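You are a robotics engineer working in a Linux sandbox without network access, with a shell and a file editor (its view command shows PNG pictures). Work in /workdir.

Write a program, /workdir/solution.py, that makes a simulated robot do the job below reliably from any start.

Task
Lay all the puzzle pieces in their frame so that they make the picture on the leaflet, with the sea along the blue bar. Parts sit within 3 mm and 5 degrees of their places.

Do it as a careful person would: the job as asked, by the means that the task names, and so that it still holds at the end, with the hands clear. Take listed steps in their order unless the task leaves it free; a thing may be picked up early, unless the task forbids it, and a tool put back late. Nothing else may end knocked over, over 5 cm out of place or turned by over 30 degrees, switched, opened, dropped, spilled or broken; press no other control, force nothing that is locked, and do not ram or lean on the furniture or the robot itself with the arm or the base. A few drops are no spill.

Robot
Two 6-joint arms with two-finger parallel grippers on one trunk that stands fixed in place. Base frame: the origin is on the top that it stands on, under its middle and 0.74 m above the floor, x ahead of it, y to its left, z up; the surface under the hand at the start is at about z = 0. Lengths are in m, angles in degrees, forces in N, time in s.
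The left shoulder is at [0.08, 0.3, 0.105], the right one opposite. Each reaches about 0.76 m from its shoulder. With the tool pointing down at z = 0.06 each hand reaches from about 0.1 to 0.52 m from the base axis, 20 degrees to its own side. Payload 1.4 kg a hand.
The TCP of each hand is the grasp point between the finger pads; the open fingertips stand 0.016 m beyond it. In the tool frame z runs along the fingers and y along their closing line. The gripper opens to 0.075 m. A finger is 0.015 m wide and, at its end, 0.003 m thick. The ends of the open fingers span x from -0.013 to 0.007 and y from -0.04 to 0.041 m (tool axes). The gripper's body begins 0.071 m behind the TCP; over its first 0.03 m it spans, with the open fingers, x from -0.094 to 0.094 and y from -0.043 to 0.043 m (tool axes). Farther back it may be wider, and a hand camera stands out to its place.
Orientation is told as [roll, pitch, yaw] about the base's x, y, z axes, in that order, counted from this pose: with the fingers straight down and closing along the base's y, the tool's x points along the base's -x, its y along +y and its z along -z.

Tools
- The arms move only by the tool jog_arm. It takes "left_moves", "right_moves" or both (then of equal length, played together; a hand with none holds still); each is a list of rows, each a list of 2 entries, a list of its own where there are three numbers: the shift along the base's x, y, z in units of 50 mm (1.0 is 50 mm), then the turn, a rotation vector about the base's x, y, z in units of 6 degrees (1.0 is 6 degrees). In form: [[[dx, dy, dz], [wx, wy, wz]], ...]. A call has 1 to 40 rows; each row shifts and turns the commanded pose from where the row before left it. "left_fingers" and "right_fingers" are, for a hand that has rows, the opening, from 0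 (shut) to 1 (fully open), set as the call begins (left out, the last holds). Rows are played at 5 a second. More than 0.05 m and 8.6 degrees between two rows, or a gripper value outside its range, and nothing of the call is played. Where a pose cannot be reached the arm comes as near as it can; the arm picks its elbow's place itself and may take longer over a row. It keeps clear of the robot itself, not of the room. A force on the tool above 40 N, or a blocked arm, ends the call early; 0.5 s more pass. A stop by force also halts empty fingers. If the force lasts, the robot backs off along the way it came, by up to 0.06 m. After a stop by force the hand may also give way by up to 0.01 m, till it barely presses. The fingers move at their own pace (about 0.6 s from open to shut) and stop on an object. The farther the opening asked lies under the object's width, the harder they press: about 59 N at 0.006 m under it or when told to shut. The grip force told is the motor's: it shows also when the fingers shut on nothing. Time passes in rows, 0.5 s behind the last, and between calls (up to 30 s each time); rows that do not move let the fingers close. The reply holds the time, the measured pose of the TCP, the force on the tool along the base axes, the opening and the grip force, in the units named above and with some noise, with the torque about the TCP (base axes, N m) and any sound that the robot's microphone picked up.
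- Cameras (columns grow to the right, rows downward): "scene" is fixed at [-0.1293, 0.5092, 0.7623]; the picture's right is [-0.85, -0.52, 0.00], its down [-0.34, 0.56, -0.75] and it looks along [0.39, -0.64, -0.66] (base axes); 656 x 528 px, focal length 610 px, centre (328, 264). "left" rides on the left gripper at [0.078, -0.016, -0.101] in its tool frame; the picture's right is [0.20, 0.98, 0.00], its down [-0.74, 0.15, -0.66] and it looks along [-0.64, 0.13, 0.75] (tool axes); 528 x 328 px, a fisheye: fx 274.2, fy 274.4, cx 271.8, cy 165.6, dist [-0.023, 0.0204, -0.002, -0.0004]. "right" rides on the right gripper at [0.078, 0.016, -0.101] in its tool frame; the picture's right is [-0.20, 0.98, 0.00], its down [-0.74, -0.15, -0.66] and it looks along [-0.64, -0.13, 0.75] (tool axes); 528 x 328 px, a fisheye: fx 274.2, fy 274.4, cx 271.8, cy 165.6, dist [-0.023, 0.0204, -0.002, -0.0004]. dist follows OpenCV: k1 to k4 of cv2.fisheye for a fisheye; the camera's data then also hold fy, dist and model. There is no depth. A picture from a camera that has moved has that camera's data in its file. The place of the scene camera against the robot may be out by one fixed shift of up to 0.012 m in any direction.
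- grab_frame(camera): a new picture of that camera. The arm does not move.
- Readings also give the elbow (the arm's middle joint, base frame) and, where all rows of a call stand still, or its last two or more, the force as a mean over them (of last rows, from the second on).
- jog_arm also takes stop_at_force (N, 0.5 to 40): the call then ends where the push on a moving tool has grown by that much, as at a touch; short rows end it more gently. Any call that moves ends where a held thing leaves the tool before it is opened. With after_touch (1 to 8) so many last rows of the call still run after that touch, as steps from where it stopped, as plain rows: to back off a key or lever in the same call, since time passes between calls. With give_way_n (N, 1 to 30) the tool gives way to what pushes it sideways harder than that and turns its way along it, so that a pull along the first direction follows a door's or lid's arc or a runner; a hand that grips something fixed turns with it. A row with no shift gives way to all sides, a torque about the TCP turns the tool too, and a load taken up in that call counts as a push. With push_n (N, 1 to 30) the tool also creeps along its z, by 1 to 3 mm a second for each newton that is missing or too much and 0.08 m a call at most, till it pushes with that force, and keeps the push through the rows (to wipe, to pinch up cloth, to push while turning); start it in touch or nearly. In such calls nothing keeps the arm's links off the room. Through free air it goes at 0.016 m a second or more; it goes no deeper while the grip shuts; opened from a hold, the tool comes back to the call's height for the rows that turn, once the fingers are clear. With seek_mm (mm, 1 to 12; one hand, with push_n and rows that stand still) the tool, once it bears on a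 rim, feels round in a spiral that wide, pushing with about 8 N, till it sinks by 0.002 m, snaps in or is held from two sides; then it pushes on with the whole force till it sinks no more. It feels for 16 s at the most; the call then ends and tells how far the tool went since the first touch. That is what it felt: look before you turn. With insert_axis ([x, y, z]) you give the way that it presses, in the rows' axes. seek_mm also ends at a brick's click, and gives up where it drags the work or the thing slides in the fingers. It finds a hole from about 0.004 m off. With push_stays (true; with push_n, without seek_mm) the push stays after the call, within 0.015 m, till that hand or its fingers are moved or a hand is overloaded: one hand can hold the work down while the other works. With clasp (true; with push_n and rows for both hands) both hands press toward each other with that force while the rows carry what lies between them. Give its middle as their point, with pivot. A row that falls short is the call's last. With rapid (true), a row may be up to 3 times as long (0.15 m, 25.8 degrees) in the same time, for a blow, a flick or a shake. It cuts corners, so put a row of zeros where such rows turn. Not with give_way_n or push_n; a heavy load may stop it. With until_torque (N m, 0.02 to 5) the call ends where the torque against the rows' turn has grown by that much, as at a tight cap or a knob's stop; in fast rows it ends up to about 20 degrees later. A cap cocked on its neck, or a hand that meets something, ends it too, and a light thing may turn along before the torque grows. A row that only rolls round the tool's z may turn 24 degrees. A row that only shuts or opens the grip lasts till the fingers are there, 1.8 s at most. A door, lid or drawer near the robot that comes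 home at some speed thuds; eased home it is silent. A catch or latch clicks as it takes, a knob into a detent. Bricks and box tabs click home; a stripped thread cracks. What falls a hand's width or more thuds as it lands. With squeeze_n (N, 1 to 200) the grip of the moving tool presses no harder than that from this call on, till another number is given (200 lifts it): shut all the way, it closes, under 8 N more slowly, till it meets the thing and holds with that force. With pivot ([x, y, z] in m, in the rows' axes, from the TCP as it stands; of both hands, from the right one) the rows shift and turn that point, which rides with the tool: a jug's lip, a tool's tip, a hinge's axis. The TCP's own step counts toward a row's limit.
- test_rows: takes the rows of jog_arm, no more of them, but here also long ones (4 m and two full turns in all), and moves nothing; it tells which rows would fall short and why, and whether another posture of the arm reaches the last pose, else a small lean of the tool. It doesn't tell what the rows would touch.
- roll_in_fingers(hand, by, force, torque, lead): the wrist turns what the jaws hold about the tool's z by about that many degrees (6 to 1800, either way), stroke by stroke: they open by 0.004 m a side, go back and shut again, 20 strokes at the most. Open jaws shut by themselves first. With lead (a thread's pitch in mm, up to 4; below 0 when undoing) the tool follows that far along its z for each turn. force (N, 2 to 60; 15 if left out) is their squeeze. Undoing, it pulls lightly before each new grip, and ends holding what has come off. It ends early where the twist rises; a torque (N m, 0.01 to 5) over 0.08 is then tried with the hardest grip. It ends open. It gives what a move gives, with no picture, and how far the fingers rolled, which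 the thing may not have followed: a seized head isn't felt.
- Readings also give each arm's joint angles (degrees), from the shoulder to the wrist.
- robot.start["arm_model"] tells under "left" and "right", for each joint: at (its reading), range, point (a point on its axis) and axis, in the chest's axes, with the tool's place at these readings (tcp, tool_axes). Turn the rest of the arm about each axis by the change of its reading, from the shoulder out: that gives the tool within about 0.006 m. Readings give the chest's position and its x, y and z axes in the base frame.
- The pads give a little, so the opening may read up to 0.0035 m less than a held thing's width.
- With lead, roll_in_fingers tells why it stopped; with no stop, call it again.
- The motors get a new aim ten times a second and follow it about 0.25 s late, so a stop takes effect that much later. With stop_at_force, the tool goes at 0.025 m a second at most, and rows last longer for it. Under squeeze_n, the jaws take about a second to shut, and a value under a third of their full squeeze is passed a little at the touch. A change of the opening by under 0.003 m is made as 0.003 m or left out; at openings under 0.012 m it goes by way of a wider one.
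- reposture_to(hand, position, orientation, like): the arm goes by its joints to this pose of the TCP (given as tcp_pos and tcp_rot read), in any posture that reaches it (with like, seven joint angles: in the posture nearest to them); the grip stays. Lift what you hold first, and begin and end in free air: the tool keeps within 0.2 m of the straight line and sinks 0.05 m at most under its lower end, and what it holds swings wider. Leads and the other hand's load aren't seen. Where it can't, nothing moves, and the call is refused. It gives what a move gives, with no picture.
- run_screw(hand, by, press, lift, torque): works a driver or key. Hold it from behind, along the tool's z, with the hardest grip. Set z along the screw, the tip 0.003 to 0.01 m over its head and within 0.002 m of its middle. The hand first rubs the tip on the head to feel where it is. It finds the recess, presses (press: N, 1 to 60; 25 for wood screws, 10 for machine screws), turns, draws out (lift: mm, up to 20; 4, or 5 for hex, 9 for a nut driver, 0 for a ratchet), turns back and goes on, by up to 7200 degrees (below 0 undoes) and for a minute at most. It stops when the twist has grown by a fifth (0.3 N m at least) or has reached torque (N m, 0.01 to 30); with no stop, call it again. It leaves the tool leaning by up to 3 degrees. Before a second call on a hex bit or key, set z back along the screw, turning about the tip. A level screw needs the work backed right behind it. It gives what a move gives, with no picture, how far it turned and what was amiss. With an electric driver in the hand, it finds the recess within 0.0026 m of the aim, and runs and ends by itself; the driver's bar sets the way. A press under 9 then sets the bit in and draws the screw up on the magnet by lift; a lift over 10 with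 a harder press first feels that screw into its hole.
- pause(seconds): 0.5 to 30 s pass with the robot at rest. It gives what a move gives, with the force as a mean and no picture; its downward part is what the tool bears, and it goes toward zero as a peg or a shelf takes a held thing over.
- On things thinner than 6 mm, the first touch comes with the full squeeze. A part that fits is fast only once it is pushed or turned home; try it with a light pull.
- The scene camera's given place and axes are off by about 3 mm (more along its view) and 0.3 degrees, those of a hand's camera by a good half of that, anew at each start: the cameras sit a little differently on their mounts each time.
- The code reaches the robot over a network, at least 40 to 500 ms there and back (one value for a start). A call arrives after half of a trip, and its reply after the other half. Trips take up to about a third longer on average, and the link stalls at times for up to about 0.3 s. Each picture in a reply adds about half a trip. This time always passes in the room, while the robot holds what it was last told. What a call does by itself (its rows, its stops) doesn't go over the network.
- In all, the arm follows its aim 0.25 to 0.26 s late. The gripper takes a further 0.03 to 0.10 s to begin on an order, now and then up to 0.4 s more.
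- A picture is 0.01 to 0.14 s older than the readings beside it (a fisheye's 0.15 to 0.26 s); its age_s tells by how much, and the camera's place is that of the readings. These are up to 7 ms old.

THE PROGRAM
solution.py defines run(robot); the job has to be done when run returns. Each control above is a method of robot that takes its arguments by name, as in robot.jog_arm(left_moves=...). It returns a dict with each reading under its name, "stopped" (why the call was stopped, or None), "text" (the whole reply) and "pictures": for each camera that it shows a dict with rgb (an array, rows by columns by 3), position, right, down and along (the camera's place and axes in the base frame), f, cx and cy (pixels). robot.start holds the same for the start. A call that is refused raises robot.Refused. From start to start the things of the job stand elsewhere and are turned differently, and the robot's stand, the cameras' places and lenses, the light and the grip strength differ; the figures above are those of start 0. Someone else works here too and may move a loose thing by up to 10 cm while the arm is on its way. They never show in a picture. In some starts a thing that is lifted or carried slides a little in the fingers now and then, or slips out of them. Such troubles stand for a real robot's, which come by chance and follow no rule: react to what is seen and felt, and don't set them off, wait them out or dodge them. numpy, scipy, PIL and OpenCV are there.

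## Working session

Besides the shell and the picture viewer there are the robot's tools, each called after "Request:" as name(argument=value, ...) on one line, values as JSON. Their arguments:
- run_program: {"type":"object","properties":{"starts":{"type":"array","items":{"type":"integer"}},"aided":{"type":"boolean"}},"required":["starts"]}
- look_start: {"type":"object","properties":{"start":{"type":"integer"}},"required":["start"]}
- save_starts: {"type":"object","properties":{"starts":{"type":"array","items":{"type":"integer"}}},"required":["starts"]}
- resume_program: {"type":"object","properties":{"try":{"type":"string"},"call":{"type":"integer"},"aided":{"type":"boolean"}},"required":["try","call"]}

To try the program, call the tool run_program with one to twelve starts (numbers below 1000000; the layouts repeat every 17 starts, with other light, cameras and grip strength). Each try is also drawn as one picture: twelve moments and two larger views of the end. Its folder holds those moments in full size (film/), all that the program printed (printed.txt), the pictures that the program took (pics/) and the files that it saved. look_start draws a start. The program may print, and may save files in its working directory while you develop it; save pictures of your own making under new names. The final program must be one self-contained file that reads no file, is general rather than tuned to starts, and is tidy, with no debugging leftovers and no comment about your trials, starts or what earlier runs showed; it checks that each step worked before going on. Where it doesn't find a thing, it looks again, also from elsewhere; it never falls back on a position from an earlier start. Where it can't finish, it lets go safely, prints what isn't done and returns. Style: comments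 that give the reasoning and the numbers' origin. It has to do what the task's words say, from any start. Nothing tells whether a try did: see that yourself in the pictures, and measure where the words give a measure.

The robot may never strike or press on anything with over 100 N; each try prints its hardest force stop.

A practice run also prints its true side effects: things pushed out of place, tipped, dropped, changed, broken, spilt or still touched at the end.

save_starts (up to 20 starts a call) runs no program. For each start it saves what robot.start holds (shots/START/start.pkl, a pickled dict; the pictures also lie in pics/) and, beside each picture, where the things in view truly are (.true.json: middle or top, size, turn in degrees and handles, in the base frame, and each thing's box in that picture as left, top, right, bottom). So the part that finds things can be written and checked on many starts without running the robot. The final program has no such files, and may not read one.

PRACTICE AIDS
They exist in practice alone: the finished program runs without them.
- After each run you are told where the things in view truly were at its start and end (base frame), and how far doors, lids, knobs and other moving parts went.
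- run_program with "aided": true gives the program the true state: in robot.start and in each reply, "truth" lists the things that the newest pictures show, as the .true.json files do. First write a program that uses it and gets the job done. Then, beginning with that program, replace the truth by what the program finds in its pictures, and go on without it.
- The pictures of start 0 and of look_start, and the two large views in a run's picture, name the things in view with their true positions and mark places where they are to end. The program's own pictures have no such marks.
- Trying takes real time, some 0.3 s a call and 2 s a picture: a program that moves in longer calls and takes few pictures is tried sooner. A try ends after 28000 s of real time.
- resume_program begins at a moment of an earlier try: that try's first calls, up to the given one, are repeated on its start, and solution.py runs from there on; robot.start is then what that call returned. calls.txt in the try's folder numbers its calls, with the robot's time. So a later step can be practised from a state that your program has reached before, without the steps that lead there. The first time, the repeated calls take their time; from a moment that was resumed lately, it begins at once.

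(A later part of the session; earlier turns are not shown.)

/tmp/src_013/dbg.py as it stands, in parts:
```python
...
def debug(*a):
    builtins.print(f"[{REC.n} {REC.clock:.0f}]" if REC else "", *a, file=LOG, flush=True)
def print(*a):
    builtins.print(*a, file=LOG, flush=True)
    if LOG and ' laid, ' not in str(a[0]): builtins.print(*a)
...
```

Request:
run_program(starts=[102,110,117,121,136,137,139,141,146,148,149,152])

```text
start 102: the program ran to its end; ended at 691 s after 357 calls; force stops 0; side effects: none; picture: runs/014_start102/film.png
truly, at the start (base frame, m): puzzle frame middle [0.266, -0.25, 0.007], turned -90.0 degrees; puzzle piece middle [0.208, 0.139, 0.018], turned -1.0 degrees; puzzle piece middle [0.337, -0.542, 0.018], turned -133.0 degrees; puzzle piece middle [0.213, 0.034, 0.018], turned 175.0 degrees; puzzle piece middle [0.355, -0.644, 0.018], turned 99.0 degrees; puzzle piece middle [0.423, -0.232, 0.012], turned -96.0 degrees; puzzle piece middle [0.221, -0.53, 0.018], turned -46.0 degrees; puzzle piece middle [0.436, 0.021, 0.018], turned -45.0 degrees; puzzle piece middle [0.306, -0.058, 0.018], turned -4.0 degrees; puzzle piece middle [0.306, 0.04, 0.018], turned -6.0 degrees; puzzle piece middle [0.086, -0.651, 0.012], turned 93.0 degrees; puzzle piece middle [0.063, -0.462, 0.012], turned -176.0 degrees; puzzle piece middle [0.202, -0.058, 0.018], turned 0.0 degrees; round sun piece middle [0.314, 0.136, 0.018], turned 16.0 degrees; puzzle leaflet middle [0.586, -0.25, 0.133], turned -90.0 degrees; first puzzle tray middle [0.306, 0.04, 0.006], turned -90.0 degrees
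truly, at the end (base frame, m): puzzle frame middle [0.266, -0.25, 0.007], turned -90.0 degrees; puzzle piece middle [0.218, -0.166, 0.02], turned -90.0 degrees; puzzle piece middle [0.211, -0.215, 0.02], turned -90.0 degrees; puzzle piece middle [0.217, -0.272, 0.02], turned -90.0 degrees; puzzle piece middle [0.211, -0.328, 0.02], turned -90.0 degrees; puzzle piece middle [0.273, -0.172, 0.02], turned -90.0 degrees; puzzle piece middle [0.261, -0.228, 0.02], turned -90.0 degrees; puzzle piece middle [0.274, -0.283, 0.02], turned -90.0 degrees; puzzle piece middle [0.261, -0.334, 0.02], turned -90.0 degrees; puzzle piece middle [0.323, -0.166, 0.02], turned -90.0 degrees; puzzle piece middle [0.316, -0.216, 0.02], turned -90.0 degrees; puzzle piece middle [0.323, -0.271, 0.02], turned -90.0 degrees; puzzle piece middle [0.317, -0.328, 0.02], turned -90.0 degrees; round sun piece middle [0.295, -0.305, 0.02], turned 154.0 degrees; second puzzle tray middle [0.306, -0.54, 0.006], turned -90.0 degrees
the puzzle is laid
real 824 cpu 65 calls 357 clock 690.7

start 110: the program ran to its end; ended at 828 s after 436 calls; force stops 0; side effects: none; picture: runs/014_start110/film.png
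truly, at the start (base frame, m): puzzle frame middle [0.316, -0.2, 0.007], turned -90.0 degrees; puzzle piece middle [0.258, 0.189, 0.018], turned -1.0 degrees; puzzle piece middle [0.437, -0.474, 0.018], turned 31.0 degrees; puzzle piece middle [0.263, 0.084, 0.018], turned 175.0 degrees; puzzle piece middle [0.474, -0.591, 0.018], turned -94.0 degrees; puzzle piece middle [0.473, -0.216, 0.012], turned -11.0 degrees; puzzle piece middle [0.267, -0.41, 0.018], turned 4.0 degrees; puzzle piece middle [0.451, 0.119, 0.018], turned -114.0 degrees; puzzle piece middle [0.441, 0.012, 0.018], turned -144.0 degrees; puzzle piece middle [0.356, 0.09, 0.018], turned -6.0 degrees; puzzle piece middle [0.257, -0.595, 0.018], turned 3.0 degrees; puzzle piece middle [0.123, -0.463, 0.012], turned 139.0 degrees; puzzle piece middle [0.252, -0.008, 0.018], turned 0.0 degrees; round sun piece middle [0.32, 0.198, 0.018], turned -26.0 degrees; first puzzle tray middle [0.356, 0.09, 0.006], turned -90.0 degrees; second puzzle tray middle [0.36, -0.495, 0.006], turned -89.0 degrees
truly, at the end (base frame, m): puzzle frame middle [0.316, -0.2, 0.007], turned -90.0 degrees; puzzle piece middle [0.268, -0.117, 0.02], turned -90.0 degrees; puzzle piece middle [0.261, -0.166, 0.02], turned -90.0 degrees; puzzle piece middle [0.267, -0.223, 0.02], turned -90.0 degrees; puzzle piece middle [0.261, -0.279, 0.02], turned -90.0 degrees; puzzle piece middle [0.322, -0.123, 0.02], turned -90.0 degrees; puzzle piece middle [0.311, -0.178, 0.02], turned -90.0 degrees; puzzle piece middle [0.323, -0.234, 0.02], turned -90.0 degrees; puzzle piece middle [0.311, -0.284, 0.02], turned -90.0 degrees; puzzle piece middle [0.373, -0.117, 0.02], turned -90.0 degrees; puzzle piece middle [0.366, -0.166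, 0.02], turned -90.0 degrees; puzzle piece middle [0.372, -0.222, 0.02], turned -90.0 degrees; puzzle piece middle [0.367, -0.278, 0.02], turned -90.0 degrees; round sun piece middle [0.345, -0.256, 0.02], turned -70.0 degrees; second puzzle tray middle [0.36, -0.495, 0.006], turned -89.0 degrees
the puzzle is laid
real 1059 cpu 110 calls 436 clock 828.3

start 117: the program ran to its end; ended at 840 s after 442 calls; force stops 0; side effects: none; picture: runs/014_start117/film.png
truly, at the start (base frame, m): puzzle frame middle [0.316, -0.2, 0.007], turned -90.0 degrees; puzzle piece middle [0.281, 0.171, 0.018], turned -105.0 degrees; puzzle piece middle [0.468, -0.459, 0.018], turned 87.0 degrees; puzzle piece middle [0.147, 0.114, 0.012], turned 73.0 degrees; puzzle piece middle [0.347, -0.539, 0.018], turned -128.0 degrees; puzzle piece middle [0.362, -0.392, 0.018], turned -3.0 degrees; puzzle piece middle [0.248, -0.406, 0.018], turned 11.0 degrees; puzzle piece middle [0.48, 0.036, 0.018], turned -56.0 degrees; puzzle piece middle [0.356, -0.008, 0.018], turned -4.0 degrees; puzzle piece middle [0.345, 0.084, 0.018], turned 18.0 degrees; puzzle piece middle [0.069, -0.522, 0.012], turned -41.0 degrees; puzzle piece middle [0.251, -0.49, 0.018], turned 2.0 degrees; puzzle piece middle [0.252, -0.008, 0.018], turned 0.0 degrees; round sun piece middle [0.441, 0.126, 0.018], turned 92.0 degrees; first puzzle tray middle [0.356, 0.09, 0.006], turned -90.0 degrees; second puzzle tray middle [0.356, -0.49, 0.006], turned -90.0 degrees
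truly, at the end (base frame, m): puzzle frame middle [0.316, -0.2, 0.007], turned -90.0 degrees; puzzle piece middle [0.268, -0.117, 0.02], turned -90.0 degrees; puzzle piece middle [0.261, -0.166, 0.02], turned -90.0 degrees; puzzle piece middle [0.267, -0.222, 0.02], turned -90.0 degrees; puzzle piece middle [0.261, -0.279, 0.02], turned -90.0 degrees; puzzle piece middle [0.323, -0.123, 0.02], turned -90.0 degrees; puzzle piece middle [0.311, -0.178, 0.02], turned -90.0 degrees; puzzle piece middle [0.323, -0.234, 0.02], turned -90.0 degrees; puzzle piece middle [0.311, -0.284, 0.02], turned -89.0 degrees; puzzle piece middle [0.372, -0.117, 0.02], turned -90.0 degrees; puzzle piece middle [0.366, -0.166, 0.02], turned -90.0 degrees; puzzle piece middle [0.372, -0.222, 0.02], turned -90.0 degrees; puzzle piece middle [0.367, -0.278, 0.02], turned -90.0 degrees; round sun piece middle [0.345, -0.256, 0.02], turned -158.0 degrees; second puzzle tray middle [0.356, -0.49, 0.006], turned -90.0 degrees
the puzzle is laid
real 972 cpu 86 calls 442 clock 839.6

start 121: the program ran to its end; ended at 781 s after 355 calls; force stops 0; side effects: none; picture: runs/014_start121/film.png
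truly, at the start (base frame, m): puzzle frame middle [0.316, 0.25, 0.007], turned -90.0 degrees; puzzle piece middle [0.265, 0.659, 0.018], turned -1.0 degrees; puzzle piece middle [0.454, -0.001, 0.018], turned 81.0 degrees; puzzle piece middle [0.269, 0.554, 0.018], turned 174.0 degrees; puzzle piece middle [0.338, -0.14, 0.018], turned 107.0 degrees; puzzle piece middle [0.362, 0.058, 0.018], turned -3.0 degrees; puzzle piece middle [0.249, -0.009, 0.018], turned -92.0 degrees; puzzle piece middle [0.464, 0.596, 0.018], turned 99.0 degrees; puzzle piece middle [0.36, 0.461, 0.018], turned -5.0 degrees; puzzle piece middle [0.361, 0.559, 0.018], turned -6.0 degrees; puzzle piece middle [0.252, -0.138, 0.018], turned 2.0 degrees; puzzle piece middle [0.123, 0.024, 0.012], turned 119.0 degrees; puzzle piece middle [0.256, 0.462, 0.018], turned -1.0 degrees; round sun piece middle [0.333, 0.639, 0.018], turned -61.0 degrees; first puzzle tray middle [0.361, 0.559, 0.006], turned -91.0 degrees; second puzzle tray middle [0.356, -0.04, 0.006], turned -90.0 degrees
truly, at the end (base frame, m): puzzle frame middle [0.316, 0.25, 0.007], turned -90.0 degrees; puzzle piece middle [0.268, 0.334, 0.02], turned -90.0 degrees; puzzle piece middle [0.261, 0.285, 0.02], turned -90.0 degrees; puzzle piece middle [0.267, 0.228, 0.02], turned -90.0 degrees; puzzle piece middle [0.261, 0.172, 0.02], turned -90.0 degrees; puzzle piece middle [0.323, 0.328, 0.02], turned -90.0 degrees; puzzle piece middle [0.311, 0.272, 0.02], turned -90.0 degrees; puzzle piece middle [0.324, 0.217, 0.02], turned -90.0 degrees; puzzle piece middle [0.311, 0.166, 0.02], turned -90.0 degrees; puzzle piece middle [0.372, 0.334, 0.02], turned -90.0 degrees; puzzle piece middle [0.367, 0.285, 0.02], turned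 -90.0 degrees; puzzle piece middle [0.373, 0.23, 0.02], turned -90.0 degrees; puzzle piece middle [0.367, 0.172, 0.02], turned -90.0 degrees; round sun piece middle [0.346, 0.195, 0.02], turned 57.0 degrees; first puzzle tray middle [0.361, 0.559, 0.006], turned -91.0 degrees; box of coloured card middle [-0.005, -0.58, 0.029], turned -180.0 degrees
the puzzle is laid
real 944 cpu 89 calls 355 clock 780.7

start 136: the program ran to its end; ended at 711 s after 356 calls; force stops 0; side effects: none; picture: runs/014_start136/film.png
truly, at the start (base frame, m): puzzle frame middle [0.266, -0.25, 0.007], turned -90.0 degrees; puzzle piece middle [0.208, 0.139, 0.018], turned -1.0 degrees; puzzle piece middle [0.337, -0.542, 0.018], turned -133.0 degrees; puzzle piece middle [0.213, 0.034, 0.018], turned 175.0 degrees; puzzle piece middle [0.355, -0.644, 0.018], turned 99.0 degrees; puzzle piece middle [0.423, -0.232, 0.012], turned -96.0 degrees; puzzle piece middle [0.221, -0.53, 0.018], turned -46.0 degrees; puzzle piece middle [0.436, 0.021, 0.018], turned -45.0 degrees; puzzle piece middle [0.306, -0.058, 0.018], turned -4.0 degrees; puzzle piece middle [0.306, 0.04, 0.018], turned -6.0 degrees; puzzle piece middle [0.086, -0.651, 0.012], turned 93.0 degrees; puzzle piece middle [0.063, -0.462, 0.012], turned -176.0 degrees; puzzle piece middle [0.202, -0.058, 0.018], turned 0.0 degrees; round sun piece middle [0.314, 0.136, 0.018], turned 16.0 degrees; puzzle leaflet middle [0.586, -0.25, 0.133], turned -90.0 degrees; first puzzle tray middle [0.306, 0.04, 0.006], turned -90.0 degrees
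truly, at the end (base frame, m): puzzle frame middle [0.266, -0.25, 0.007], turned -90.0 degrees; puzzle piece middle [0.218, -0.167, 0.02], turned -90.0 degrees; puzzle piece middle [0.211, -0.216, 0.02], turned -90.0 degrees; puzzle piece middle [0.217, -0.272, 0.02], turned -90.0 degrees; puzzle piece middle [0.211, -0.328, 0.02], turned -90.0 degrees; puzzle piece middle [0.273, -0.173, 0.02], turned -90.0 degrees; puzzle piece middle [0.261, -0.228, 0.02], turned -90.0 degrees; puzzle piece middle [0.273, -0.284, 0.02], turned -90.0 degrees; puzzle piece middle [0.261, -0.334, 0.02], turned -90.0 degrees; puzzle piece middle [0.323, -0.166, 0.02], turned -90.0 degrees; puzzle piece middle [0.317, -0.216, 0.02], turned -90.0 degrees; puzzle piece middle [0.322, -0.272, 0.02], turned -90.0 degrees; puzzle piece middle [0.316, -0.328, 0.02], turned -90.0 degrees; round sun piece middle [0.294, -0.306, 0.02], turned 15.0 degrees; second puzzle tray middle [0.306, -0.54, 0.006], turned -90.0 degrees
piece 12: it does not lie right
the puzzle is laid
real 843 cpu 80 calls 356 clock 711.1

start 137: the program ran to its end; ended at 843 s after 403 calls; force stops 0; side effects: none; picture: runs/014_start137/film.png
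truly, at the start (base frame, m): puzzle frame middle [0.316, 0.15, 0.007], turned -90.0 degrees; puzzle piece middle [0.123, 0.464, 0.012], turned 94.0 degrees; puzzle piece middle [0.457, -0.117, 0.018], turned 78.0 degrees; puzzle piece middle [0.274, 0.499, 0.018], turned 165.0 degrees; puzzle piece middle [0.382, -0.201, 0.018], turned -170.0 degrees; puzzle piece middle [0.371, -0.053, 0.018], turned -4.0 degrees; puzzle piece middle [0.273, -0.062, 0.018], turned 1.0 degrees; puzzle piece middle [0.473, 0.451, 0.018], turned -156.0 degrees; puzzle piece middle [0.365, 0.349, 0.018], turned -4.0 degrees; puzzle piece middle [0.366, 0.446, 0.018], turned -6.0 degrees; puzzle piece middle [0.293, -0.244, 0.018], turned 1.0 degrees; puzzle piece middle [0.125, -0.134, 0.012], turned -140.0 degrees; puzzle piece middle [0.262, 0.349, 0.018], turned 0.0 degrees; round sun piece middle [0.425, 0.554, 0.018], turned 35.0 degrees; second puzzle tray middle [0.363, -0.15, 0.006], turned -91.0 degrees; first puzzle tray middle [0.366, 0.446, 0.006], turned -90.0 degrees
truly, at the end (base frame, m): puzzle frame middle [0.316, 0.15, 0.007], turned -90.0 degrees; puzzle piece middle [0.268, 0.235, 0.02], turned -90.0 degrees; puzzle piece middle [0.261, 0.186, 0.02], turned -90.0 degrees; puzzle piece middle [0.267, 0.129, 0.02], turned -90.0 degrees; puzzle piece middle [0.262, 0.073, 0.02], turned -90.0 degrees; puzzle piece middle [0.323, 0.229, 0.02], turned -90.0 degrees; puzzle piece middle [0.311, 0.173, 0.02], turned -90.0 degrees; puzzle piece middle [0.323, 0.118, 0.02], turned -90.0 degrees; puzzle piece middle [0.311, 0.067, 0.02], turned -90.0 degrees; puzzle piece middle [0.373, 0.235, 0.02], turned -90.0 degrees; puzzle piece middle [0.367, 0.186, 0.02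], turned -90.0 degrees; puzzle piece middle [0.373, 0.13, 0.02], turned -90.0 degrees; puzzle piece middle [0.367, 0.073, 0.02], turned -90.0 degrees; round sun piece middle [0.345, 0.095, 0.02], turned 145.0 degrees; first puzzle tray middle [0.366, 0.446, 0.006], turned -90.0 degrees; box of coloured card middle [-0.005, -0.68, 0.029], turned -180.0 degrees
the puzzle is laid
real 1016 cpu 84 calls 403 clock 842.5

start 139: the program ran to its end; ended at 844 s after 419 calls; force stops 0; side effects: none; picture: runs/014_start139/film.png
truly, at the start (base frame, m): puzzle frame middle [0.266, 0.2, 0.007], turned -90.0 degrees; puzzle piece middle [0.208, 0.589, 0.018], turned -1.0 degrees; puzzle piece middle [0.395, -0.095, 0.018], turned -2.0 degrees; puzzle piece middle [0.081, 0.468, 0.012], turned -9.0 degrees; puzzle piece middle [0.294, -0.182, 0.018], turned -58.0 degrees; puzzle piece middle [0.306, -0.001, 0.018], turned 0.0 degrees; puzzle piece middle [0.208, -0.017, 0.018], turned 5.0 degrees; puzzle piece middle [0.411, 0.484, 0.018], turned -91.0 degrees; puzzle piece middle [0.425, 0.128, 0.012], turned 176.0 degrees; puzzle piece middle [0.318, 0.433, 0.018], turned 29.0 degrees; puzzle piece middle [0.204, -0.202, 0.018], turned 5.0 degrees; puzzle piece middle [0.199, -0.104, 0.018], turned 4.0 degrees; puzzle piece middle [0.202, 0.392, 0.018], turned 0.0 degrees; round sun piece middle [0.347, 0.575, 0.018], turned -75.0 degrees; first puzzle tray middle [0.306, 0.49, 0.006], turned -90.0 degrees; second puzzle tray middle [0.304, -0.099, 0.006], turned -88.0 degrees
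truly, at the end (base frame, m): puzzle frame middle [0.266, 0.2, 0.007], turned -90.0 degrees; puzzle piece middle [0.218, 0.285, 0.02], turned -90.0 degrees; puzzle piece middle [0.211, 0.235, 0.02], turned -90.0 degrees; puzzle piece middle [0.216, 0.178, 0.02], turned -90.0 degrees; puzzle piece middle [0.211, 0.122, 0.02], turned -90.0 degrees; puzzle piece middle [0.272, 0.278, 0.02], turned -90.0 degrees; puzzle piece middle [0.26, 0.223, 0.02], turned -90.0 degrees; puzzle piece middle [0.273, 0.167, 0.02], turned -90.0 degrees; puzzle piece middle [0.26, 0.116, 0.02], turned -90.0 degrees; puzzle piece middle [0.323, 0.283, 0.02], turned -90.0 degrees; puzzle piece middle [0.317, 0.235, 0.02], turned -91.0 degrees; puzzle piece middle [0.322, 0.179, 0.02], turned -90.0 degrees; puzzle piece middle [0.316, 0.122, 0.02], turned -90.0 degrees; round sun piece middle [0.294, 0.145, 0.02], turned -1.0 degrees; first puzzle tray middle [0.306, 0.49, 0.006], turned -90.0 degrees; box of coloured card middle [-0.055, -0.63, 0.029], turned -180.0 degrees
piece 3: it does not go into its hole
the puzzle is laid
real 1058 cpu 108 calls 419 clock 843.8

start 141: the program ran to its end; ended at 736 s after 405 calls; force stops 0; side effects: none; picture: runs/014_start141/film.png
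truly, at the start (base frame, m): puzzle frame middle [0.316, -0.2, 0.007], turned -90.0 degrees; puzzle piece middle [0.287, 0.162, 0.018], turned -91.0 degrees; puzzle piece middle [0.438, -0.492, 0.018], turned 119.0 degrees; puzzle piece middle [0.153, 0.217, 0.012], turned 11.0 degrees; puzzle piece middle [0.365, -0.595, 0.018], turned -74.0 degrees; puzzle piece middle [0.353, -0.404, 0.018], turned -7.0 degrees; puzzle piece middle [0.254, -0.407, 0.018], turned -1.0 degrees; puzzle piece middle [0.451, 0.155, 0.018], turned 84.0 degrees; puzzle piece middle [0.356, -0.008, 0.018], turned -4.0 degrees; puzzle piece middle [0.356, 0.09, 0.018], turned -6.0 degrees; puzzle piece middle [0.228, -0.59, 0.018], turned -2.0 degrees; puzzle piece middle [0.235, -0.493, 0.018], turned -3.0 degrees; puzzle piece middle [0.252, -0.008, 0.018], turned 0.0 degrees; round sun piece middle [0.423, 0.08, 0.018], turned -39.0 degrees; second puzzle tray middle [0.339, -0.5, 0.006], turned -94.0 degrees; first puzzle tray middle [0.356, 0.09, 0.006], turned -90.0 degrees
truly, at the end (base frame, m): puzzle frame middle [0.316, -0.2, 0.007], turned -90.0 degrees; puzzle piece middle [0.268, -0.116, 0.02], turned -90.0 degrees; puzzle piece middle [0.261, -0.166, 0.02], turned -90.0 degrees; puzzle piece middle [0.267, -0.223, 0.02], turned -90.0 degrees; puzzle piece middle [0.261, -0.278, 0.02], turned -90.0 degrees; puzzle piece middle [0.322, -0.122, 0.02], turned -90.0 degrees; puzzle piece middle [0.311, -0.178, 0.02], turned -90.0 degrees; puzzle piece middle [0.323, -0.234, 0.02], turned -89.0 degrees; puzzle piece middle [0.311, -0.284, 0.02], turned -90.0 degrees; puzzle piece middle [0.373, -0.117, 0.02], turned -90.0 degrees; puzzle piece middle [0.367, -0.166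, 0.02], turned -90.0 degrees; puzzle piece middle [0.373, -0.221, 0.02], turned -90.0 degrees; puzzle piece middle [0.367, -0.278, 0.02], turned -90.0 degrees; round sun piece middle [0.345, -0.256, 0.02], turned -59.0 degrees; second puzzle tray middle [0.339, -0.5, 0.006], turned -94.0 degrees
the puzzle is laid
real 889 cpu 71 calls 405 clock 736.3

start 146: the program ran to its end; ended at 768 s after 389 calls; force stops 0; side effects: none; picture: runs/014_start146/film.png
truly, at the start (base frame, m): puzzle frame middle [0.316, -0.2, 0.007], turned -90.0 degrees; puzzle piece middle [0.267, 0.197, 0.018], turned -2.0 degrees; puzzle piece middle [0.438, -0.606, 0.018], turned 125.0 degrees; puzzle piece middle [0.27, 0.092, 0.018], turned 173.0 degrees; puzzle piece middle [0.328, -0.562, 0.018], turned -82.0 degrees; puzzle piece middle [0.428, -0.406, 0.018], turned 8.0 degrees; puzzle piece middle [0.255, -0.424, 0.018], turned 6.0 degrees; puzzle piece middle [0.462, 0.13, 0.018], turned 162.0 degrees; puzzle piece middle [0.461, 0.005, 0.018], turned 48.0 degrees; puzzle piece middle [0.363, 0.096, 0.018], turned -7.0 degrees; puzzle piece middle [0.252, -0.609, 0.018], turned 5.0 degrees; puzzle piece middle [0.246, -0.511, 0.018], turned 4.0 degrees; puzzle piece middle [0.256, 0.001, 0.018], turned -2.0 degrees; round sun piece middle [0.365, 0.18, 0.018], turned -92.0 degrees; second puzzle tray middle [0.351, -0.506, 0.006], turned -87.0 degrees; first puzzle tray middle [0.363, 0.096, 0.006], turned -92.0 degrees
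truly, at the end (base frame, m): puzzle frame middle [0.316, -0.2, 0.007], turned -90.0 degrees; puzzle piece middle [0.268, -0.117, 0.02], turned -90.0 degrees; puzzle piece middle [0.261, -0.165, 0.02], turned -90.0 degrees; puzzle piece middle [0.267, -0.222, 0.02], turned -90.0 degrees; puzzle piece middle [0.261, -0.278, 0.02], turned -90.0 degrees; puzzle piece middle [0.322, -0.123, 0.02], turned -90.0 degrees; puzzle piece middle [0.311, -0.178, 0.02], turned -90.0 degrees; puzzle piece middle [0.323, -0.234, 0.02], turned -90.0 degrees; puzzle piece middle [0.311, -0.284, 0.02], turned -90.0 degrees; puzzle piece middle [0.372, -0.117, 0.02], turned -90.0 degrees; puzzle piece middle [0.366, -0.166, 0.02], turned -90.0 degrees; puzzle piece middle [0.373, -0.222, 0.02], turned -90.0 degrees; puzzle piece middle [0.367, -0.278, 0.02], turned -90.0 degrees; round sun piece middle [0.345, -0.256, 0.02], turned 5.0 degrees; second puzzle tray middle [0.351, -0.506, 0.006], turned -87.0 degrees
piece 7: it is not where it was
the puzzle is laid
real 918 cpu 71 calls 389 clock 768.2

start 148: the program ran to its end; ended at 867 s after 406 calls; force stops 0; side effects: none; picture: runs/014_start148/film.png
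truly, at the start (base frame, m): puzzle frame middle [0.32, -0.206, 0.007], turned -90.0 degrees; puzzle piece middle [0.303, 0.182, 0.018], turned -137.0 degrees; puzzle piece middle [0.448, -0.598, 0.018], turned -82.0 degrees; puzzle piece middle [0.115, 0.123, 0.012], turned 177.0 degrees; puzzle piece middle [0.356, -0.499, 0.018], turned -6.0 degrees; puzzle piece middle [0.402, -0.415, 0.018], turned -172.0 degrees; puzzle piece middle [0.271, -0.412, 0.018], turned 2.0 degrees; puzzle piece middle [0.461, 0.084, 0.018], turned -91.0 degrees; puzzle piece middle [0.356, -0.008, 0.018], turned -4.0 degrees; puzzle piece middle [0.356, 0.09, 0.018], turned -6.0 degrees; puzzle piece middle [0.118, -0.439, 0.012], turned 160.0 degrees; puzzle piece middle [0.141, -0.564, 0.012], turned 65.0 degrees; puzzle piece middle [0.252, -0.008, 0.018], turned 0.0 degrees; round sun piece middle [0.44, 0.189, 0.018], turned 96.0 degrees; first puzzle tray middle [0.356, 0.09, 0.006], turned -90.0 degrees; second puzzle tray middle [0.361, -0.5, 0.006], turned -91.0 degrees
truly, at the end (base frame, m): puzzle frame middle [0.32, -0.206, 0.007], turned -90.0 degrees; puzzle piece middle [0.271, -0.122, 0.02], turned -90.0 degrees; puzzle piece middle [0.264, -0.171, 0.02], turned -90.0 degrees; puzzle piece middle [0.27, -0.228, 0.02], turned -90.0 degrees; puzzle piece middle [0.264, -0.284, 0.02], turned -90.0 degrees; puzzle piece middle [0.326, -0.128, 0.02], turned -91.0 degrees; puzzle piece middle [0.314, -0.184, 0.02], turned -90.0 degrees; puzzle piece middle [0.326, -0.24, 0.02], turned -90.0 degrees; puzzle piece middle [0.314, -0.29, 0.02], turned -90.0 degrees; puzzle piece middle [0.376, -0.123, 0.02], turned -90.0 degrees; puzzle piece middle [0.37, -0.172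, 0.02], turned -90.0 degrees; puzzle piece middle [0.376, -0.228, 0.02], turned -90.0 degrees; puzzle piece middle [0.37, -0.284, 0.02], turned -90.0 degrees; round sun piece middle [0.348, -0.261, 0.02], turned -161.0 degrees; second puzzle tray middle [0.361, -0.5, 0.006], turned -91.0 degrees
the puzzle is laid
real 977 cpu 88 calls 406 clock 867.2

start 149: the program ran to its end; ended at 654 s after 355 calls; force stops 0; side effects: none; picture: runs/014_start149/film.png
truly, at the start (base frame, m): puzzle frame middle [0.316, 0.25, 0.007], turned -90.0 degrees; puzzle piece middle [0.093, 0.568, 0.012], turned 173.0 degrees; puzzle piece middle [0.468, -0.137, 0.018], turned 86.0 degrees; puzzle piece middle [0.263, 0.534, 0.018], turned 175.0 degrees; puzzle piece middle [0.374, -0.1, 0.018], turned 15.0 degrees; puzzle piece middle [0.407, 0.057, 0.018], turned 116.0 degrees; puzzle piece middle [0.264, 0.046, 0.018], turned 3.0 degrees; puzzle piece middle [0.451, 0.525, 0.018], turned 142.0 degrees; puzzle piece middle [0.356, 0.442, 0.018], turned -4.0 degrees; puzzle piece middle [0.356, 0.54, 0.018], turned -6.0 degrees; puzzle piece middle [0.141, -0.04, 0.012], turned -27.0 degrees; puzzle piece middle [0.251, -0.04, 0.018], turned 2.0 degrees; puzzle piece middle [0.252, 0.442, 0.018], turned 0.0 degrees; round sun piece middle [0.455, 0.61, 0.018], turned -68.0 degrees; first puzzle tray middle [0.356, 0.54, 0.006], turned -90.0 degrees; second puzzle tray middle [0.356, -0.04, 0.006], turned -90.0 degrees
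truly, at the end (base frame, m): puzzle frame middle [0.316, 0.25, 0.007], turned -90.0 degrees; puzzle piece middle [0.267, 0.334, 0.02], turned -90.0 degrees; puzzle piece middle [0.261, 0.285, 0.02], turned -90.0 degrees; puzzle piece middle [0.267, 0.228, 0.02], turned -90.0 degrees; puzzle piece middle [0.261, 0.173, 0.02], turned -90.0 degrees; puzzle piece middle [0.322, 0.328, 0.02], turned -90.0 degrees; puzzle piece middle [0.311, 0.272, 0.02], turned -90.0 degrees; puzzle piece middle [0.323, 0.216, 0.02], turned -90.0 degrees; puzzle piece middle [0.31, 0.166, 0.02], turned -90.0 degrees; puzzle piece middle [0.373, 0.334, 0.02], turned -90.0 degrees; puzzle piece middle [0.366, 0.285, 0.02], turned -90.0 degrees; puzzle piece middle [0.372, 0.229, 0.02], turned -90.0 degrees; puzzle piece middle [0.366, 0.172, 0.02], turned -90.0 degrees; round sun piece middle [0.344, 0.193, 0.02], turned 17.0 degrees; first puzzle tray middle [0.356, 0.54, 0.006], turned -90.0 degrees; box of coloured card middle [-0.005, -0.58, 0.029], turned -180.0 degrees
the puzzle is laid
real 842 cpu 69 calls 355 clock 653.8

start 152: the program ran to its end; ended at 758 s after 368 calls; force stops 0; side effects: none; picture: runs/014_start152/film.png
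truly, at the start (base frame, m): puzzle frame middle [0.316, -0.2, 0.007], turned -90.0 degrees; puzzle piece middle [0.289, 0.195, 0.018], turned -8.0 degrees; puzzle piece middle [0.412, -0.6, 0.018], turned 17.0 degrees; puzzle piece middle [0.099, 0.073, 0.012], turned -14.0 degrees; puzzle piece middle [0.356, -0.494, 0.018], turned -8.0 degrees; puzzle piece middle [0.459, -0.414, 0.018], turned 168.0 degrees; puzzle piece middle [0.273, -0.405, 0.018], turned 1.0 degrees; puzzle piece middle [0.461, 0.084, 0.018], turned -91.0 degrees; puzzle piece middle [0.356, -0.008, 0.018], turned -4.0 degrees; puzzle piece middle [0.356, 0.09, 0.018], turned -6.0 degrees; puzzle piece middle [0.248, -0.598, 0.018], turned 41.0 degrees; puzzle piece middle [0.258, -0.491, 0.018], turned 0.0 degrees; puzzle piece middle [0.252, -0.008, 0.018], turned 0.0 degrees; round sun piece middle [0.356, 0.175, 0.018], turned -90.0 degrees; second puzzle tray middle [0.362, -0.494, 0.006], turned -92.0 degrees; first puzzle tray middle [0.356, 0.09, 0.006], turned -90.0 degrees
truly, at the end (base frame, m): puzzle frame middle [0.316, -0.2, 0.007], turned -90.0 degrees; puzzle piece middle [0.268, -0.116, 0.02], turned -90.0 degrees; puzzle piece middle [0.261, -0.166, 0.02], turned -90.0 degrees; puzzle piece middle [0.267, -0.222, 0.02], turned -90.0 degrees; puzzle piece middle [0.261, -0.279, 0.02], turned -90.0 degrees; puzzle piece middle [0.323, -0.122, 0.02], turned -90.0 degrees; puzzle piece middle [0.311, -0.178, 0.02], turned -90.0 degrees; puzzle piece middle [0.323, -0.234, 0.02], turned -90.0 degrees; puzzle piece middle [0.311, -0.284, 0.02], turned -89.0 degrees; puzzle piece middle [0.373, -0.116, 0.02], turned -90.0 degrees; puzzle piece middle [0.367, -0.165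, 0.02], turned -90.0 degrees; puzzle piece middle [0.373, -0.221, 0.02], turned -89.0 degrees; puzzle piece middle [0.367, -0.278, 0.02], turned -90.0 degrees; round sun piece middle [0.345, -0.256, 0.02], turned -160.0 degrees; second puzzle tray middle [0.362, -0.494, 0.006], turned -92.0 degrees
the puzzle is laid
real 982 cpu 68 calls 368 clock 757.7
```

```bash
cd /workdir && cat > dev/seq.py <<'E'
import glob,collections,sys
c=collections.Counter()
for f in sorted(glob.glob(f'/workdir/runs/{sys.argv[1]}_*/debug.txt')):
    seq=None
    for l in open(f):
        if '] LAY' in l: seq='';k=l.split()[3]
        elif 'CHECK' in l or 'STOP' in l or 'EXC' in l or 'REFUSED' in l or 'refused' in l: print(f[14:26],l.strip()[:150])
        elif seq is None: continue
        elif '  dip ' in l and ' dip -' not in l: seq+='d'
        elif 'BLOCKED' in l: seq+='B'
        elif '  IN after' in l:
            c[seq+' IN']+=1
            if 'B' in seq: print(f[14:26],k,seq)
            seq=None
        elif l.startswith('piece') or 'REPLAN' in l: c[seq+' '+l[l.find(':'):][:30].strip()]+=1; seq=None
for k,v in c.most_common(): print(v,k)
E
python dev/seq.py 014; grep -B14 -A12 "does not lie right" runs/014_start136/debug.txt | cut -c1-170;echo; grep -B75 -A45 "does not go into" runs/014_start139/debug.txt | grep -v "frame \[\|grip " | cut -c1-170; echo; grep -B10 -A3 "not where" runs/014_start146/debug.txt | cut -c1-170; grep "PICK 7\|MOVED" runs/014_start146/debug.txt
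```

```text
014_start102 [353 682]   CHECK: not right set() unseen set()
014_start110 7 ddBddBd
014_start110 4 ddBdd
014_start110 [432 819]   CHECK: not right set() unseen set()
014_start117 [438 830]   CHECK: not right set() unseen set()
014_start121 [353 771]   CHECK: not right set() unseen set()
014_start136 [352 702]   CHECK: not right set() unseen set()
014_start137 [401 834]   CHECK: not right set() unseen set()
014_start139 2 dBd
014_start139 [417 834]   CHECK: not right set() unseen set()
014_start141 [401 727]   CHECK: not right set() unseen set()
014_start146 [385 758]   CHECK: not right set() unseen set()
014_start148 4 ddBd
014_start148 0 ddBd
014_start148 [402 857]   CHECK: not right set() unseen set()
014_start149 [353 645]   CHECK: not right set() unseen set()
014_start152 6 ddBd
014_start152 9 ddBd
014_start152 [364 748]   CHECK: not right set() unseen set()
136 d IN
14 dd IN
4 ddBd IN
1 ddBddBd IN
1 ddBdd IN
1 dBdBdB : it does not go into its hole
1 dBd IN
[309 619]   go r [ 301.65 -299.75   49.65] err [-0.38  0.12 -0.37  0.    0.03  0.05] dq [ 0.05 -0.03  0.12 -0.06  0.01  0.  ] X
[310 619]   grip 12 [ 0.32  0.05 -0.67 -0.06  0.04 -0.02] [-3.01 -0.39 22.99] 0.91 11.5
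[310 619]   frame [ 272.94 -246.9    14.43] [-89.67   0.41   0.51   0.91   0.91] [0.14 0.05 0.13]
[310 619]   try 3 height 11.4 top 11.8 miss 0.21 spare 0.46 room 0.59 tilt 0.1 [  -0.51    1.27   11.43    0.2     1.82 -130.1 ]
[311 622]   dip 1.96 dq [ 0.05  0.02 -0.05  0.12  0.06  0.12] lead 1.22
[312 622]   grip 12 [ 0.06 -0.23  0.01 -0.07  0.01 -0.02] [-2.95 -0.63 23.  ] 0.92 11.5
[312 622]   frame [ 272.72 -246.6    14.5 ] [-89.49   0.24   0.5    0.91   0.91] [0.13 0.05 0.13]
[312 622]   IN after 4 height 4.5 top 4.6 [   0.48   -1.38    4.48   -0.04   -0.7  -130.1 ]
[314 626]   go r [ 299.22 -300.26   75.  ] err [ 0.86  0.22  3.15  0.14 -0.67 -0.02] dq [ 0.03 -0.58 -0.23  0.15 -0.08 -0.06] 
[315 626]   frame [ 272.5  -247.25   14.76] [-89.61   0.52   0.52   0.9    0.91] [0.15 0.06 0.16]
[315 626]   laid? 12 [-0.03 -1.16 -0.  ] [ 0.88  0.68  0.49 -0.12 -0.1 ]
[315 626]   unsure 12 0.83 0.86 [ 300.97 -300.76   10.63]
[315 626]   unsure 11 0.76 0.7 [ 328.28 -274.7    12.91]
[315 626]   look  off [ 0.24 -0.07 -0.35 -1.03  0.6  -3.01]
piece 12: it does not lie right
[317 631]   go r [ 299.61 -300.3    78.12] err [ 0.1   0.2   0.    0.01 -0.1   0.03] dq [ 0.05 -0.05  0.05 -0.08 -0.02 -0.03] 
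[320 634]   go r [ 300.35 -301.39   80.22] err [ 1.63 -0.23  1.74 -0.05 -0.76 -0.49] dq [-0.04 -0.34 -0.11 -0.29 -0.17 -0.45] 
[321 634]   unsure 12 0.78 0.76 [ 302.35 -299.88   10.72]
[321 634]   look  off [ 0.24 -0.07 -0.35 -1.03  0.6  -3.01]
[321 634]   spot 12 [ 2.33  2.7  -7.77 -0.    0.24  0.  ] [ 0.78  0.76  0.24 11.46]
[322 634] PICK 12 right [ 302.2  -300.09   11.46] q [  8.25   3.17  33.35 -35.07  -0.6   54.93] lean 0
[323 651]   go r [ 302.94 -298.78   32.46] err [-0.06  0.14 -0.13 -0.08  0.   -0.1 ] dq [ 0.07  0.03  0.01 -0.03 -0.08 -0.17] X
[324 651]   knob miss [ 1.92 -0.31 -0.06] 1.0
[326 654] LAY 12 right [ 301.2  -301.18   13.99] q [-11.     0.    35.98 -34.59  -0.73 -66.01]
[328 661]   go r [ 301.8  -304.52   75.  ] err [-2.14 -1.04  0.05 -0.05  0.23 -0.3 ] dq [-0.28 -0.27  0.24  0.25 -0.1  -0.02] 
[329 661]   grip 12 [ 0.87 -0.29 -1.07  0.14 -0.09 -0.  ] [ 4.31 -0.29 19.88] 0.96 11.5
[329 661]   frame [ 271.89 -245.69   13.63] [-89.72   0.04   0.46   0.96   0.91] [0.15 0.19 0.15]

[53 105]   go l [ 296.65 -181.52   75.  ] err [-2.7  -0.19 -2.74  0.31  0.25 -0.16] dq [-0.25 -0.05  0.67 -0.26 -0.    0.09] 
[54 105]   unsure 3 0.76 0.68 [ 295.1  -189.36   15.69]
[54 105]   look 9:0.99 10:0.94 5:0.84 off [-0.13  0.36 -0.69  0.3   1.19 -1.57]
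[54 105]   spot 3 [ 1.65 -3.79  2.61  0.64 -3.23  0.11] [ 0.78  0.71  3.29 15.29]
[55 105] PICK 3 left [ 294.47 -188.21   12.89] q [-51.98  56.18 -38.93 -23.92 -26.35 106.77] lean 26
[56 116]   go l [ 297.75 -184.06   32.32] err [ 1.37 -2.86  2.56 -0.57 -0.27 -0.19] dq [-0.03  0.47 -1.33  0.31 -0.16 -0.16] X
[57 116]   knob miss [-1.47 -0.26 -0.93] 0.77
[59 119] LAY 3 left [213.48 118.79  14.  ] q [-28.68  16.82  25.93 -25.29 -19.51  46.43]
[61 125]   go l [216.74 119.92  75.  ] err [ 0.74  0.75 -0.26 -0.1   0.13 -0.42] dq [ 0.16  0.33 -0.26  0.19  0.03 -0.63] 
[62 125]   try 0 height 43.6 top 45.1 miss 14.02 spare -11.99 room 1.28 tilt 6.1 [-4.09  2.16 43.59  2.74 -0.41 -0.74]
[63 131]   go l [217.28 116.56  42.27] err [ 0.05  0.6  -1.91  0.14 -0.1  -0.09] dq [ 0.01  0.14  0.23 -0.37  0.19 -0.05] X
[64 131]   try 1 height 9.3 top 10.2 miss 2.34 spare -0.98 room 1.28 tilt 1.6 [-0.3   3.43  9.29  0.79 -1.13  0.35]
[65 136]   go l [215.18 116.08  42.47] err [-2.01  0.49 -0.64  0.19  0.1  -0.13] dq [-0.19 -0.16  0.41 -0.1   0.09  0.1 ] X
[66 136]   try 2 height 10.7 top 13.3 miss 2.24 spare -0.04 room 1.28 tilt 4.2 [ 0.83  0.08 10.7   4.78  0.61 -0.14]
[67 142]   go l [215.73 116.91  42.11] err [-1.03  1.06 -1.6   0.37  0.31 -0.03] dq [ 0.    0.25  0.21 -0.02  0.18  0.03] X
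[68 142]   try 3 height 9.3 top 10.6 miss 1.32 spare 0.66 room 1.28 tilt 2.7 [-0.33  1.3   9.33 -1.3  -1.41 -0.01]
[69 147]   go l [213.88 116.15  42.67] err [ 0.91 -1.1   0.66 -0.23 -0.31 -0.02] dq [-0.08 -0.12 -0.15 -0.12 -0.07  0.04] X
[70 147]   try 4 height 12.7 top 14.4 miss 1.00 spare -0.02 room 1.28 tilt 0.8 [ 2.35  3.38 12.72  1.61 -1.92 -0.01]
[71 152]   trim [0.   0.   0.   0.24 0.19 0.  ] dq [ 0.1   0.06 -0.07 -0.08  0.09 -0.05]
[72 152]   try 5 height 12.6 top 14.1 miss 0.60 spare 0.53 room 1.28 tilt 1.1 [ 1.19  3.3  12.62  1.4  -1.75 -0.15]
[73 154]   dip 2.62 dq [-0.07 -1.29 -0.03  0.34 -0.62  0.02] lead 1.24
[74 154]   try 6 height 9.3 top 11.2 miss 1.75 spare -0.38 room 1.28 tilt 2.3 [ 1.9   0.79  9.32  2.91 -0.96  0.57]
[74 154]   BLOCKED [ 0.1  -0.59  0.  ]
[75 159]   go l [211.6  115.72  42.1 ] err [-1.19  0.29 -0.35 -0.03  0.17  0.21] dq [ 0.04 -0.14  0.38 -0.16 -0.17  0.13] X
[76 159]   try 7 height 9.7 top 10.7 miss 0.45 spare 0.68 room 1.28 tilt 0.3 [ 1.17  1.47  9.69  1.04 -0.99 -0.  ]
[77 162]   dip 1.66 dq [-0.02 -1.16 -0.07  0.17 -0.3   0.12] lead 1.23
[78 162]   try 8 height 9.2 top 10.3 miss 1.21 spare 0.07 room 1.28 tilt 0.5 [ 1.57  0.94  9.25  1.1  -1.07  0.25]
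[78 162]   BLOCKED [ 0.06 -0.92  0.  ]
[79 167]   trim [ 0.    0.    0.   -0.09  0.31 -0.  ] dq [-0.06 -0.07 -0.07  0.13  0.03 -0.08]
[80 167]   try 9 height 8.2 top 10.5 miss 0.42 spare 0.39 room 1.28 tilt 3.1 [0.46 1.62 8.24 3.74 1.09 0.04]
[81 173]   go l [209.4  115.24  43.63] err [-0.02 -0.28 -0.74  0.04 -0.01 -0.09] dq [-0.09  0.13 -0.   -0.12  0.04  0.02] X
[82 173]   try 10 height 10.3 top 12.2 miss 0.81 spare 0.10 room 1.28 tilt 3.5 [ 1.54  2.45 10.29 -1.58 -2.37 -0.4 ]
[83 179]   go l [207.65 114.59  43.94] err [ 0.24 -0.65 -0.24  0.    0.13 -0.05] dq [-0.07  0.24 -0.2   0.06 -0.07  0.  ] X
[84 179]   try 11 height 11.1 top 12.5 miss 1.28 spare -0.14 room 1.28 tilt 1.0 [ 2.18  1.82 11.15  2.18 -0.75 -0.3 ]
[85 184]   trim [0.   0.   0.   0.07 0.46 0.52] dq [-0.03  0.01  0.04  0.08  0.12  0.05]
[86 184]   try 12 height 10.8 top 11.9 miss 0.87 spare 0.89 room 1.28 tilt 1.3 [ 0.55  1.94 10.79  1.93  0.44 -0.19]
[87 189]   trim [ 0.    0.    0.   -0.09 -0.11  0.  ] dq [ 0.06 -0.07  0.09 -0.14 -0.07  0.02]
[88 189]   try 13 height 11.3 top 12.6 miss 0.54 spare 0.76 room 1.28 tilt 0.7 [ 1.21  2.17 11.33  1.14 -1.52 -0.38]
[89 192]   dip 2.23 dq [-0.14 -0.36 -0.04  0.01  0.06  0.03] lead 1.23
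[90 192]   try 14 height 4.3 top 6.4 miss 1.19 spare -0.46 room 1.28 tilt 2.9 [ 0.01  1.05  4.32  2.35  2.09 -0.05]
[90 192]   BLOCKED [ 0.51 -1.35  0.  ]
[91 196]   dip -2.25 dq [ 0.07  0.06 -0.09  0.15  0.1  -0.12] lead 1.24
[92 200]   go l [205.92 114.46  43.2 ] err [-0.72 -0.33 -0.5   0.08  0.08 -0.07] dq [-0.16  0.07  0.08 -0.06 -0.    0.09] X
piece 3: it does not go into its hole
[94 200] SETDOWN 3 left [276.  -4.   8.] q [-72.62  21.82  23.32 -48.93  29.26 -93.75]
[96 211]   go l [271.18  -4.46  75.  ] err [-0.17  1.08 -3.72  0.5   0.33 -0.1 ] dq [ 0.09  0.35  0.3  -0.18 -0.2  -0.2 ] 
[97 211]   look  off [-1.86 -0.7   0.24  0.25  1.21 -2.48]
[98 215]   go l [271.3   -4.14  26.84] err [ 1.4   5.15  7.6   1.09 -1.01 -0.07] dq [ 0.02 -1.    0.05  1.62  1.25 -0.22] 
[100 218]   go l [275.06  -5.4   75.  ] err [ 1.    1.36  5.53 -0.17 -0.35 -0.15] dq [ 0.13 -0.87 -0.03  0.45  0.26 -0.36] 
[101 218]   look 3:0.97 off [-1.86 -0.7   0.24  0.25  1.21 -2.48]
[104 228]   go l [280.74   3.73  79.17] err [-0.28  1.79  0.79  0.1   0.14  0.34] dq [ 0.18 -0.26  0.21  0.21 -0.04  0.15] 
[105 228]   look 3:1.00 off [-1.83 -0.67  0.21  0.25  1.2  -2.43]
[106 228] PICK 3 left [277.42   3.67  16.48] q [-45.37  27.43   1.24 -28.46  -1.2   69.18] lean 0
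[107 235]   go l [278.84   4.17  37.48] err [ 0.25  0.61  0.34  0.12  0.05 -0.01] dq [ 0.07  0.03 -0.13  0.22  0.04 -0.08] X
[108 235]   knob miss [4.15 0.49 1.04] 0.99
[109 240]   go l [275.28   3.94  36.74] err [-0.77  0.14  0.99 -0.    0.09 -0.1 ] dq [-0.05 -0.12 -0.04  0.22 -0.06 -0.05] X
[110 240]   knob miss [-1.52 -0.26  0.96] 0.97
[112 242] LAY 3 left [201.82 115.49  13.96] q [-61.68  -5.21  40.7  -35.32  -1.05 -87.78]
[114 251]   go l [201.82 115.49  75.  ] err [ 0.28 -0.11  1.43 -0.78 -0.25 -0.64] dq [ 0.15 -0.9   0.4  -0.31 -0.13 -0.78] 
[115 251]   try 0 height 40.0 top 40.1 miss 16.34 spare -14.99 room 1.28 tilt 7.0 [-2.08 -4.1  39.98  0.1  -0.2   0.65]
[116 256]   go l [205.59 109.33  47.8 ] err [-0.47  0.55  1.25 -0.06 -0.02 -0.12] dq [-0.03 -0.33 -0.02  0.29 -0.02 -0.09] X
[117 256]   try 1 height 12.6 top 13.8 miss 2.61 spare -0.31 room 1.28 tilt 0.7 [ 0.68  0.48 12.59  1.45 -1.1  -0.53]
[118 260]   trim [ 0.    0.    0.   -0.56 -0.    0.52] dq [ 0.03  0.    0.03 -0.08  0.03  0.06]
[119 260]   try 2 height 12.3 top 13.9 miss 0.42 spare 0.32 room 1.28 tilt 0.8 [ 2.93  1.29 12.3   1.69 -1.66 -0.02]
[120 265]   trim [0.   0.   0.   0.07 0.1  0.  ] dq [ 0.02 -0.09  0.09 -0.38 -0.1  -0.02]
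[121 265]   try 3 height 12.6 top 14.3 miss 1.47 spare -0.49 room 1.28 tilt 0.8 [ 3.83  2.33 12.59  1.97 -1.64 -0.03]
[122 269]   trim [ 0.    0.    0.    0.35 -0.    0.  ] dq [ 0.17  0.05 -0.08 -0.12 -0.01 -0.08]
[123 269]   try 4 height 12.3 top 13.9 miss 1.09 spare -0.29 room 1.28 tilt 0.9 [ 3.5   1.82 12.26  1.92 -1.58 -0.07]
[124 274]   trim [0.   0.   0.   0.25 0.   0.  ] dq [ 0.08  0.02 -0.02  0.25 -0.01 -0.09]
[125 274]   try 5 height 12.1 top 13.5 miss 1.18 spare 0.80 room 1.28 tilt 1.0 [ 1.58  0.64 12.05  1.74 -1.24 -0.02]
[126 278]   trim [ 0.    0.    0.   -0.23  0.   -0.  ] dq [ 0.11 -0.01  0.01  0.23  0.    0.09]
[127 278]   try 6 height 12.0 top 13.4 miss 1.41 spare 0.64 room 1.28 tilt 0.8 [ 1.19  0.95 12.    1.65 -1.23  0.08]
[128 282]   trim [ 0.    0.    0.   -0.25 -0.08 -0.  ] dq [-0.1  -0.01  0.03 -0.18 -0.02  0.02]

[97 195]   go r [ 321.36 -165.64   75.  ] err [ 1.1   0.31  1.74  0.18 -0.48 -0.01] dq [-0.02 -0.29 -0.09 -0.12  0.02  0.01] 
[98 195]   frame [ 321.93 -192.88   14.35] [-88.93   0.16   0.55   0.93   0.88] [0.11 0.16 0.09]
[98 195]   laid? 5 [ 0.63 -1.07 -0.01] [ 0.88  0.97  0.98 -0.57 -0.41]
piece 5 laid, 1.2 mm from its place
[101 201]   go r [ 245.04 -512.16   75.  ] err [ 0.51 -3.18 -0.46 -0.28  0.07 -0.35] dq [-0.13  0.41 -0.35 -0.26 -0.21 -0.22] 
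[102 201]   look 9:1.00 10:0.99 off [ 0.59 -0.29 -0.18 -1.53  0.48 -1.04]
[102 201]   spot 7 [16.3   4.12  2.45  0.04 -0.13  0.53] [ 0.73  0.98  0.13 12.21]
[105 207]   go r [ 245.04 -512.16  120.  ] err [ 0.59 -0.09  3.58 -0.45 -0.19 -0.31] dq [ 0.15 -0.43 -0.39  0.33 -0.08 -0.46] 
[106 207]   look 10:0.99 9:1.00 off [ 0.62 -0.23 -0.25 -1.53  0.47 -1.09]
[106 207]   spot 7 [17.73  6.61  2.19 -0.22  0.76  0.97] [ 0.72  0.97  0.79 11.95]
piece 7: it is not where it was
[108 216]   go r [ 245.59 -512.35  124.03] err [ 0.3   0.03  1.98 -0.45 -0.2  -0.3 ] dq [ 0.11 -0.47  0.02 -0.04 -0.08 -0.41] 
[111 220]   go r [ 266.87 -600.27   75.  ] err [-0.48 -1.57 -2.66  0.04  0.15 -0.07] dq [-0.13  0.42  0.01 -0.33 -0.12  0.06] 
[112 220]   look 9:1.00 10:0.99 off [ 0.64 -0.21 -0.27 -1.52  0.47 -1.09]
[256 493] PICK 7 right [455.18  25.56  11.44] q [ 37.06  48.93 -33.76 -32.08   6.57  20.8 ] lean 20
```

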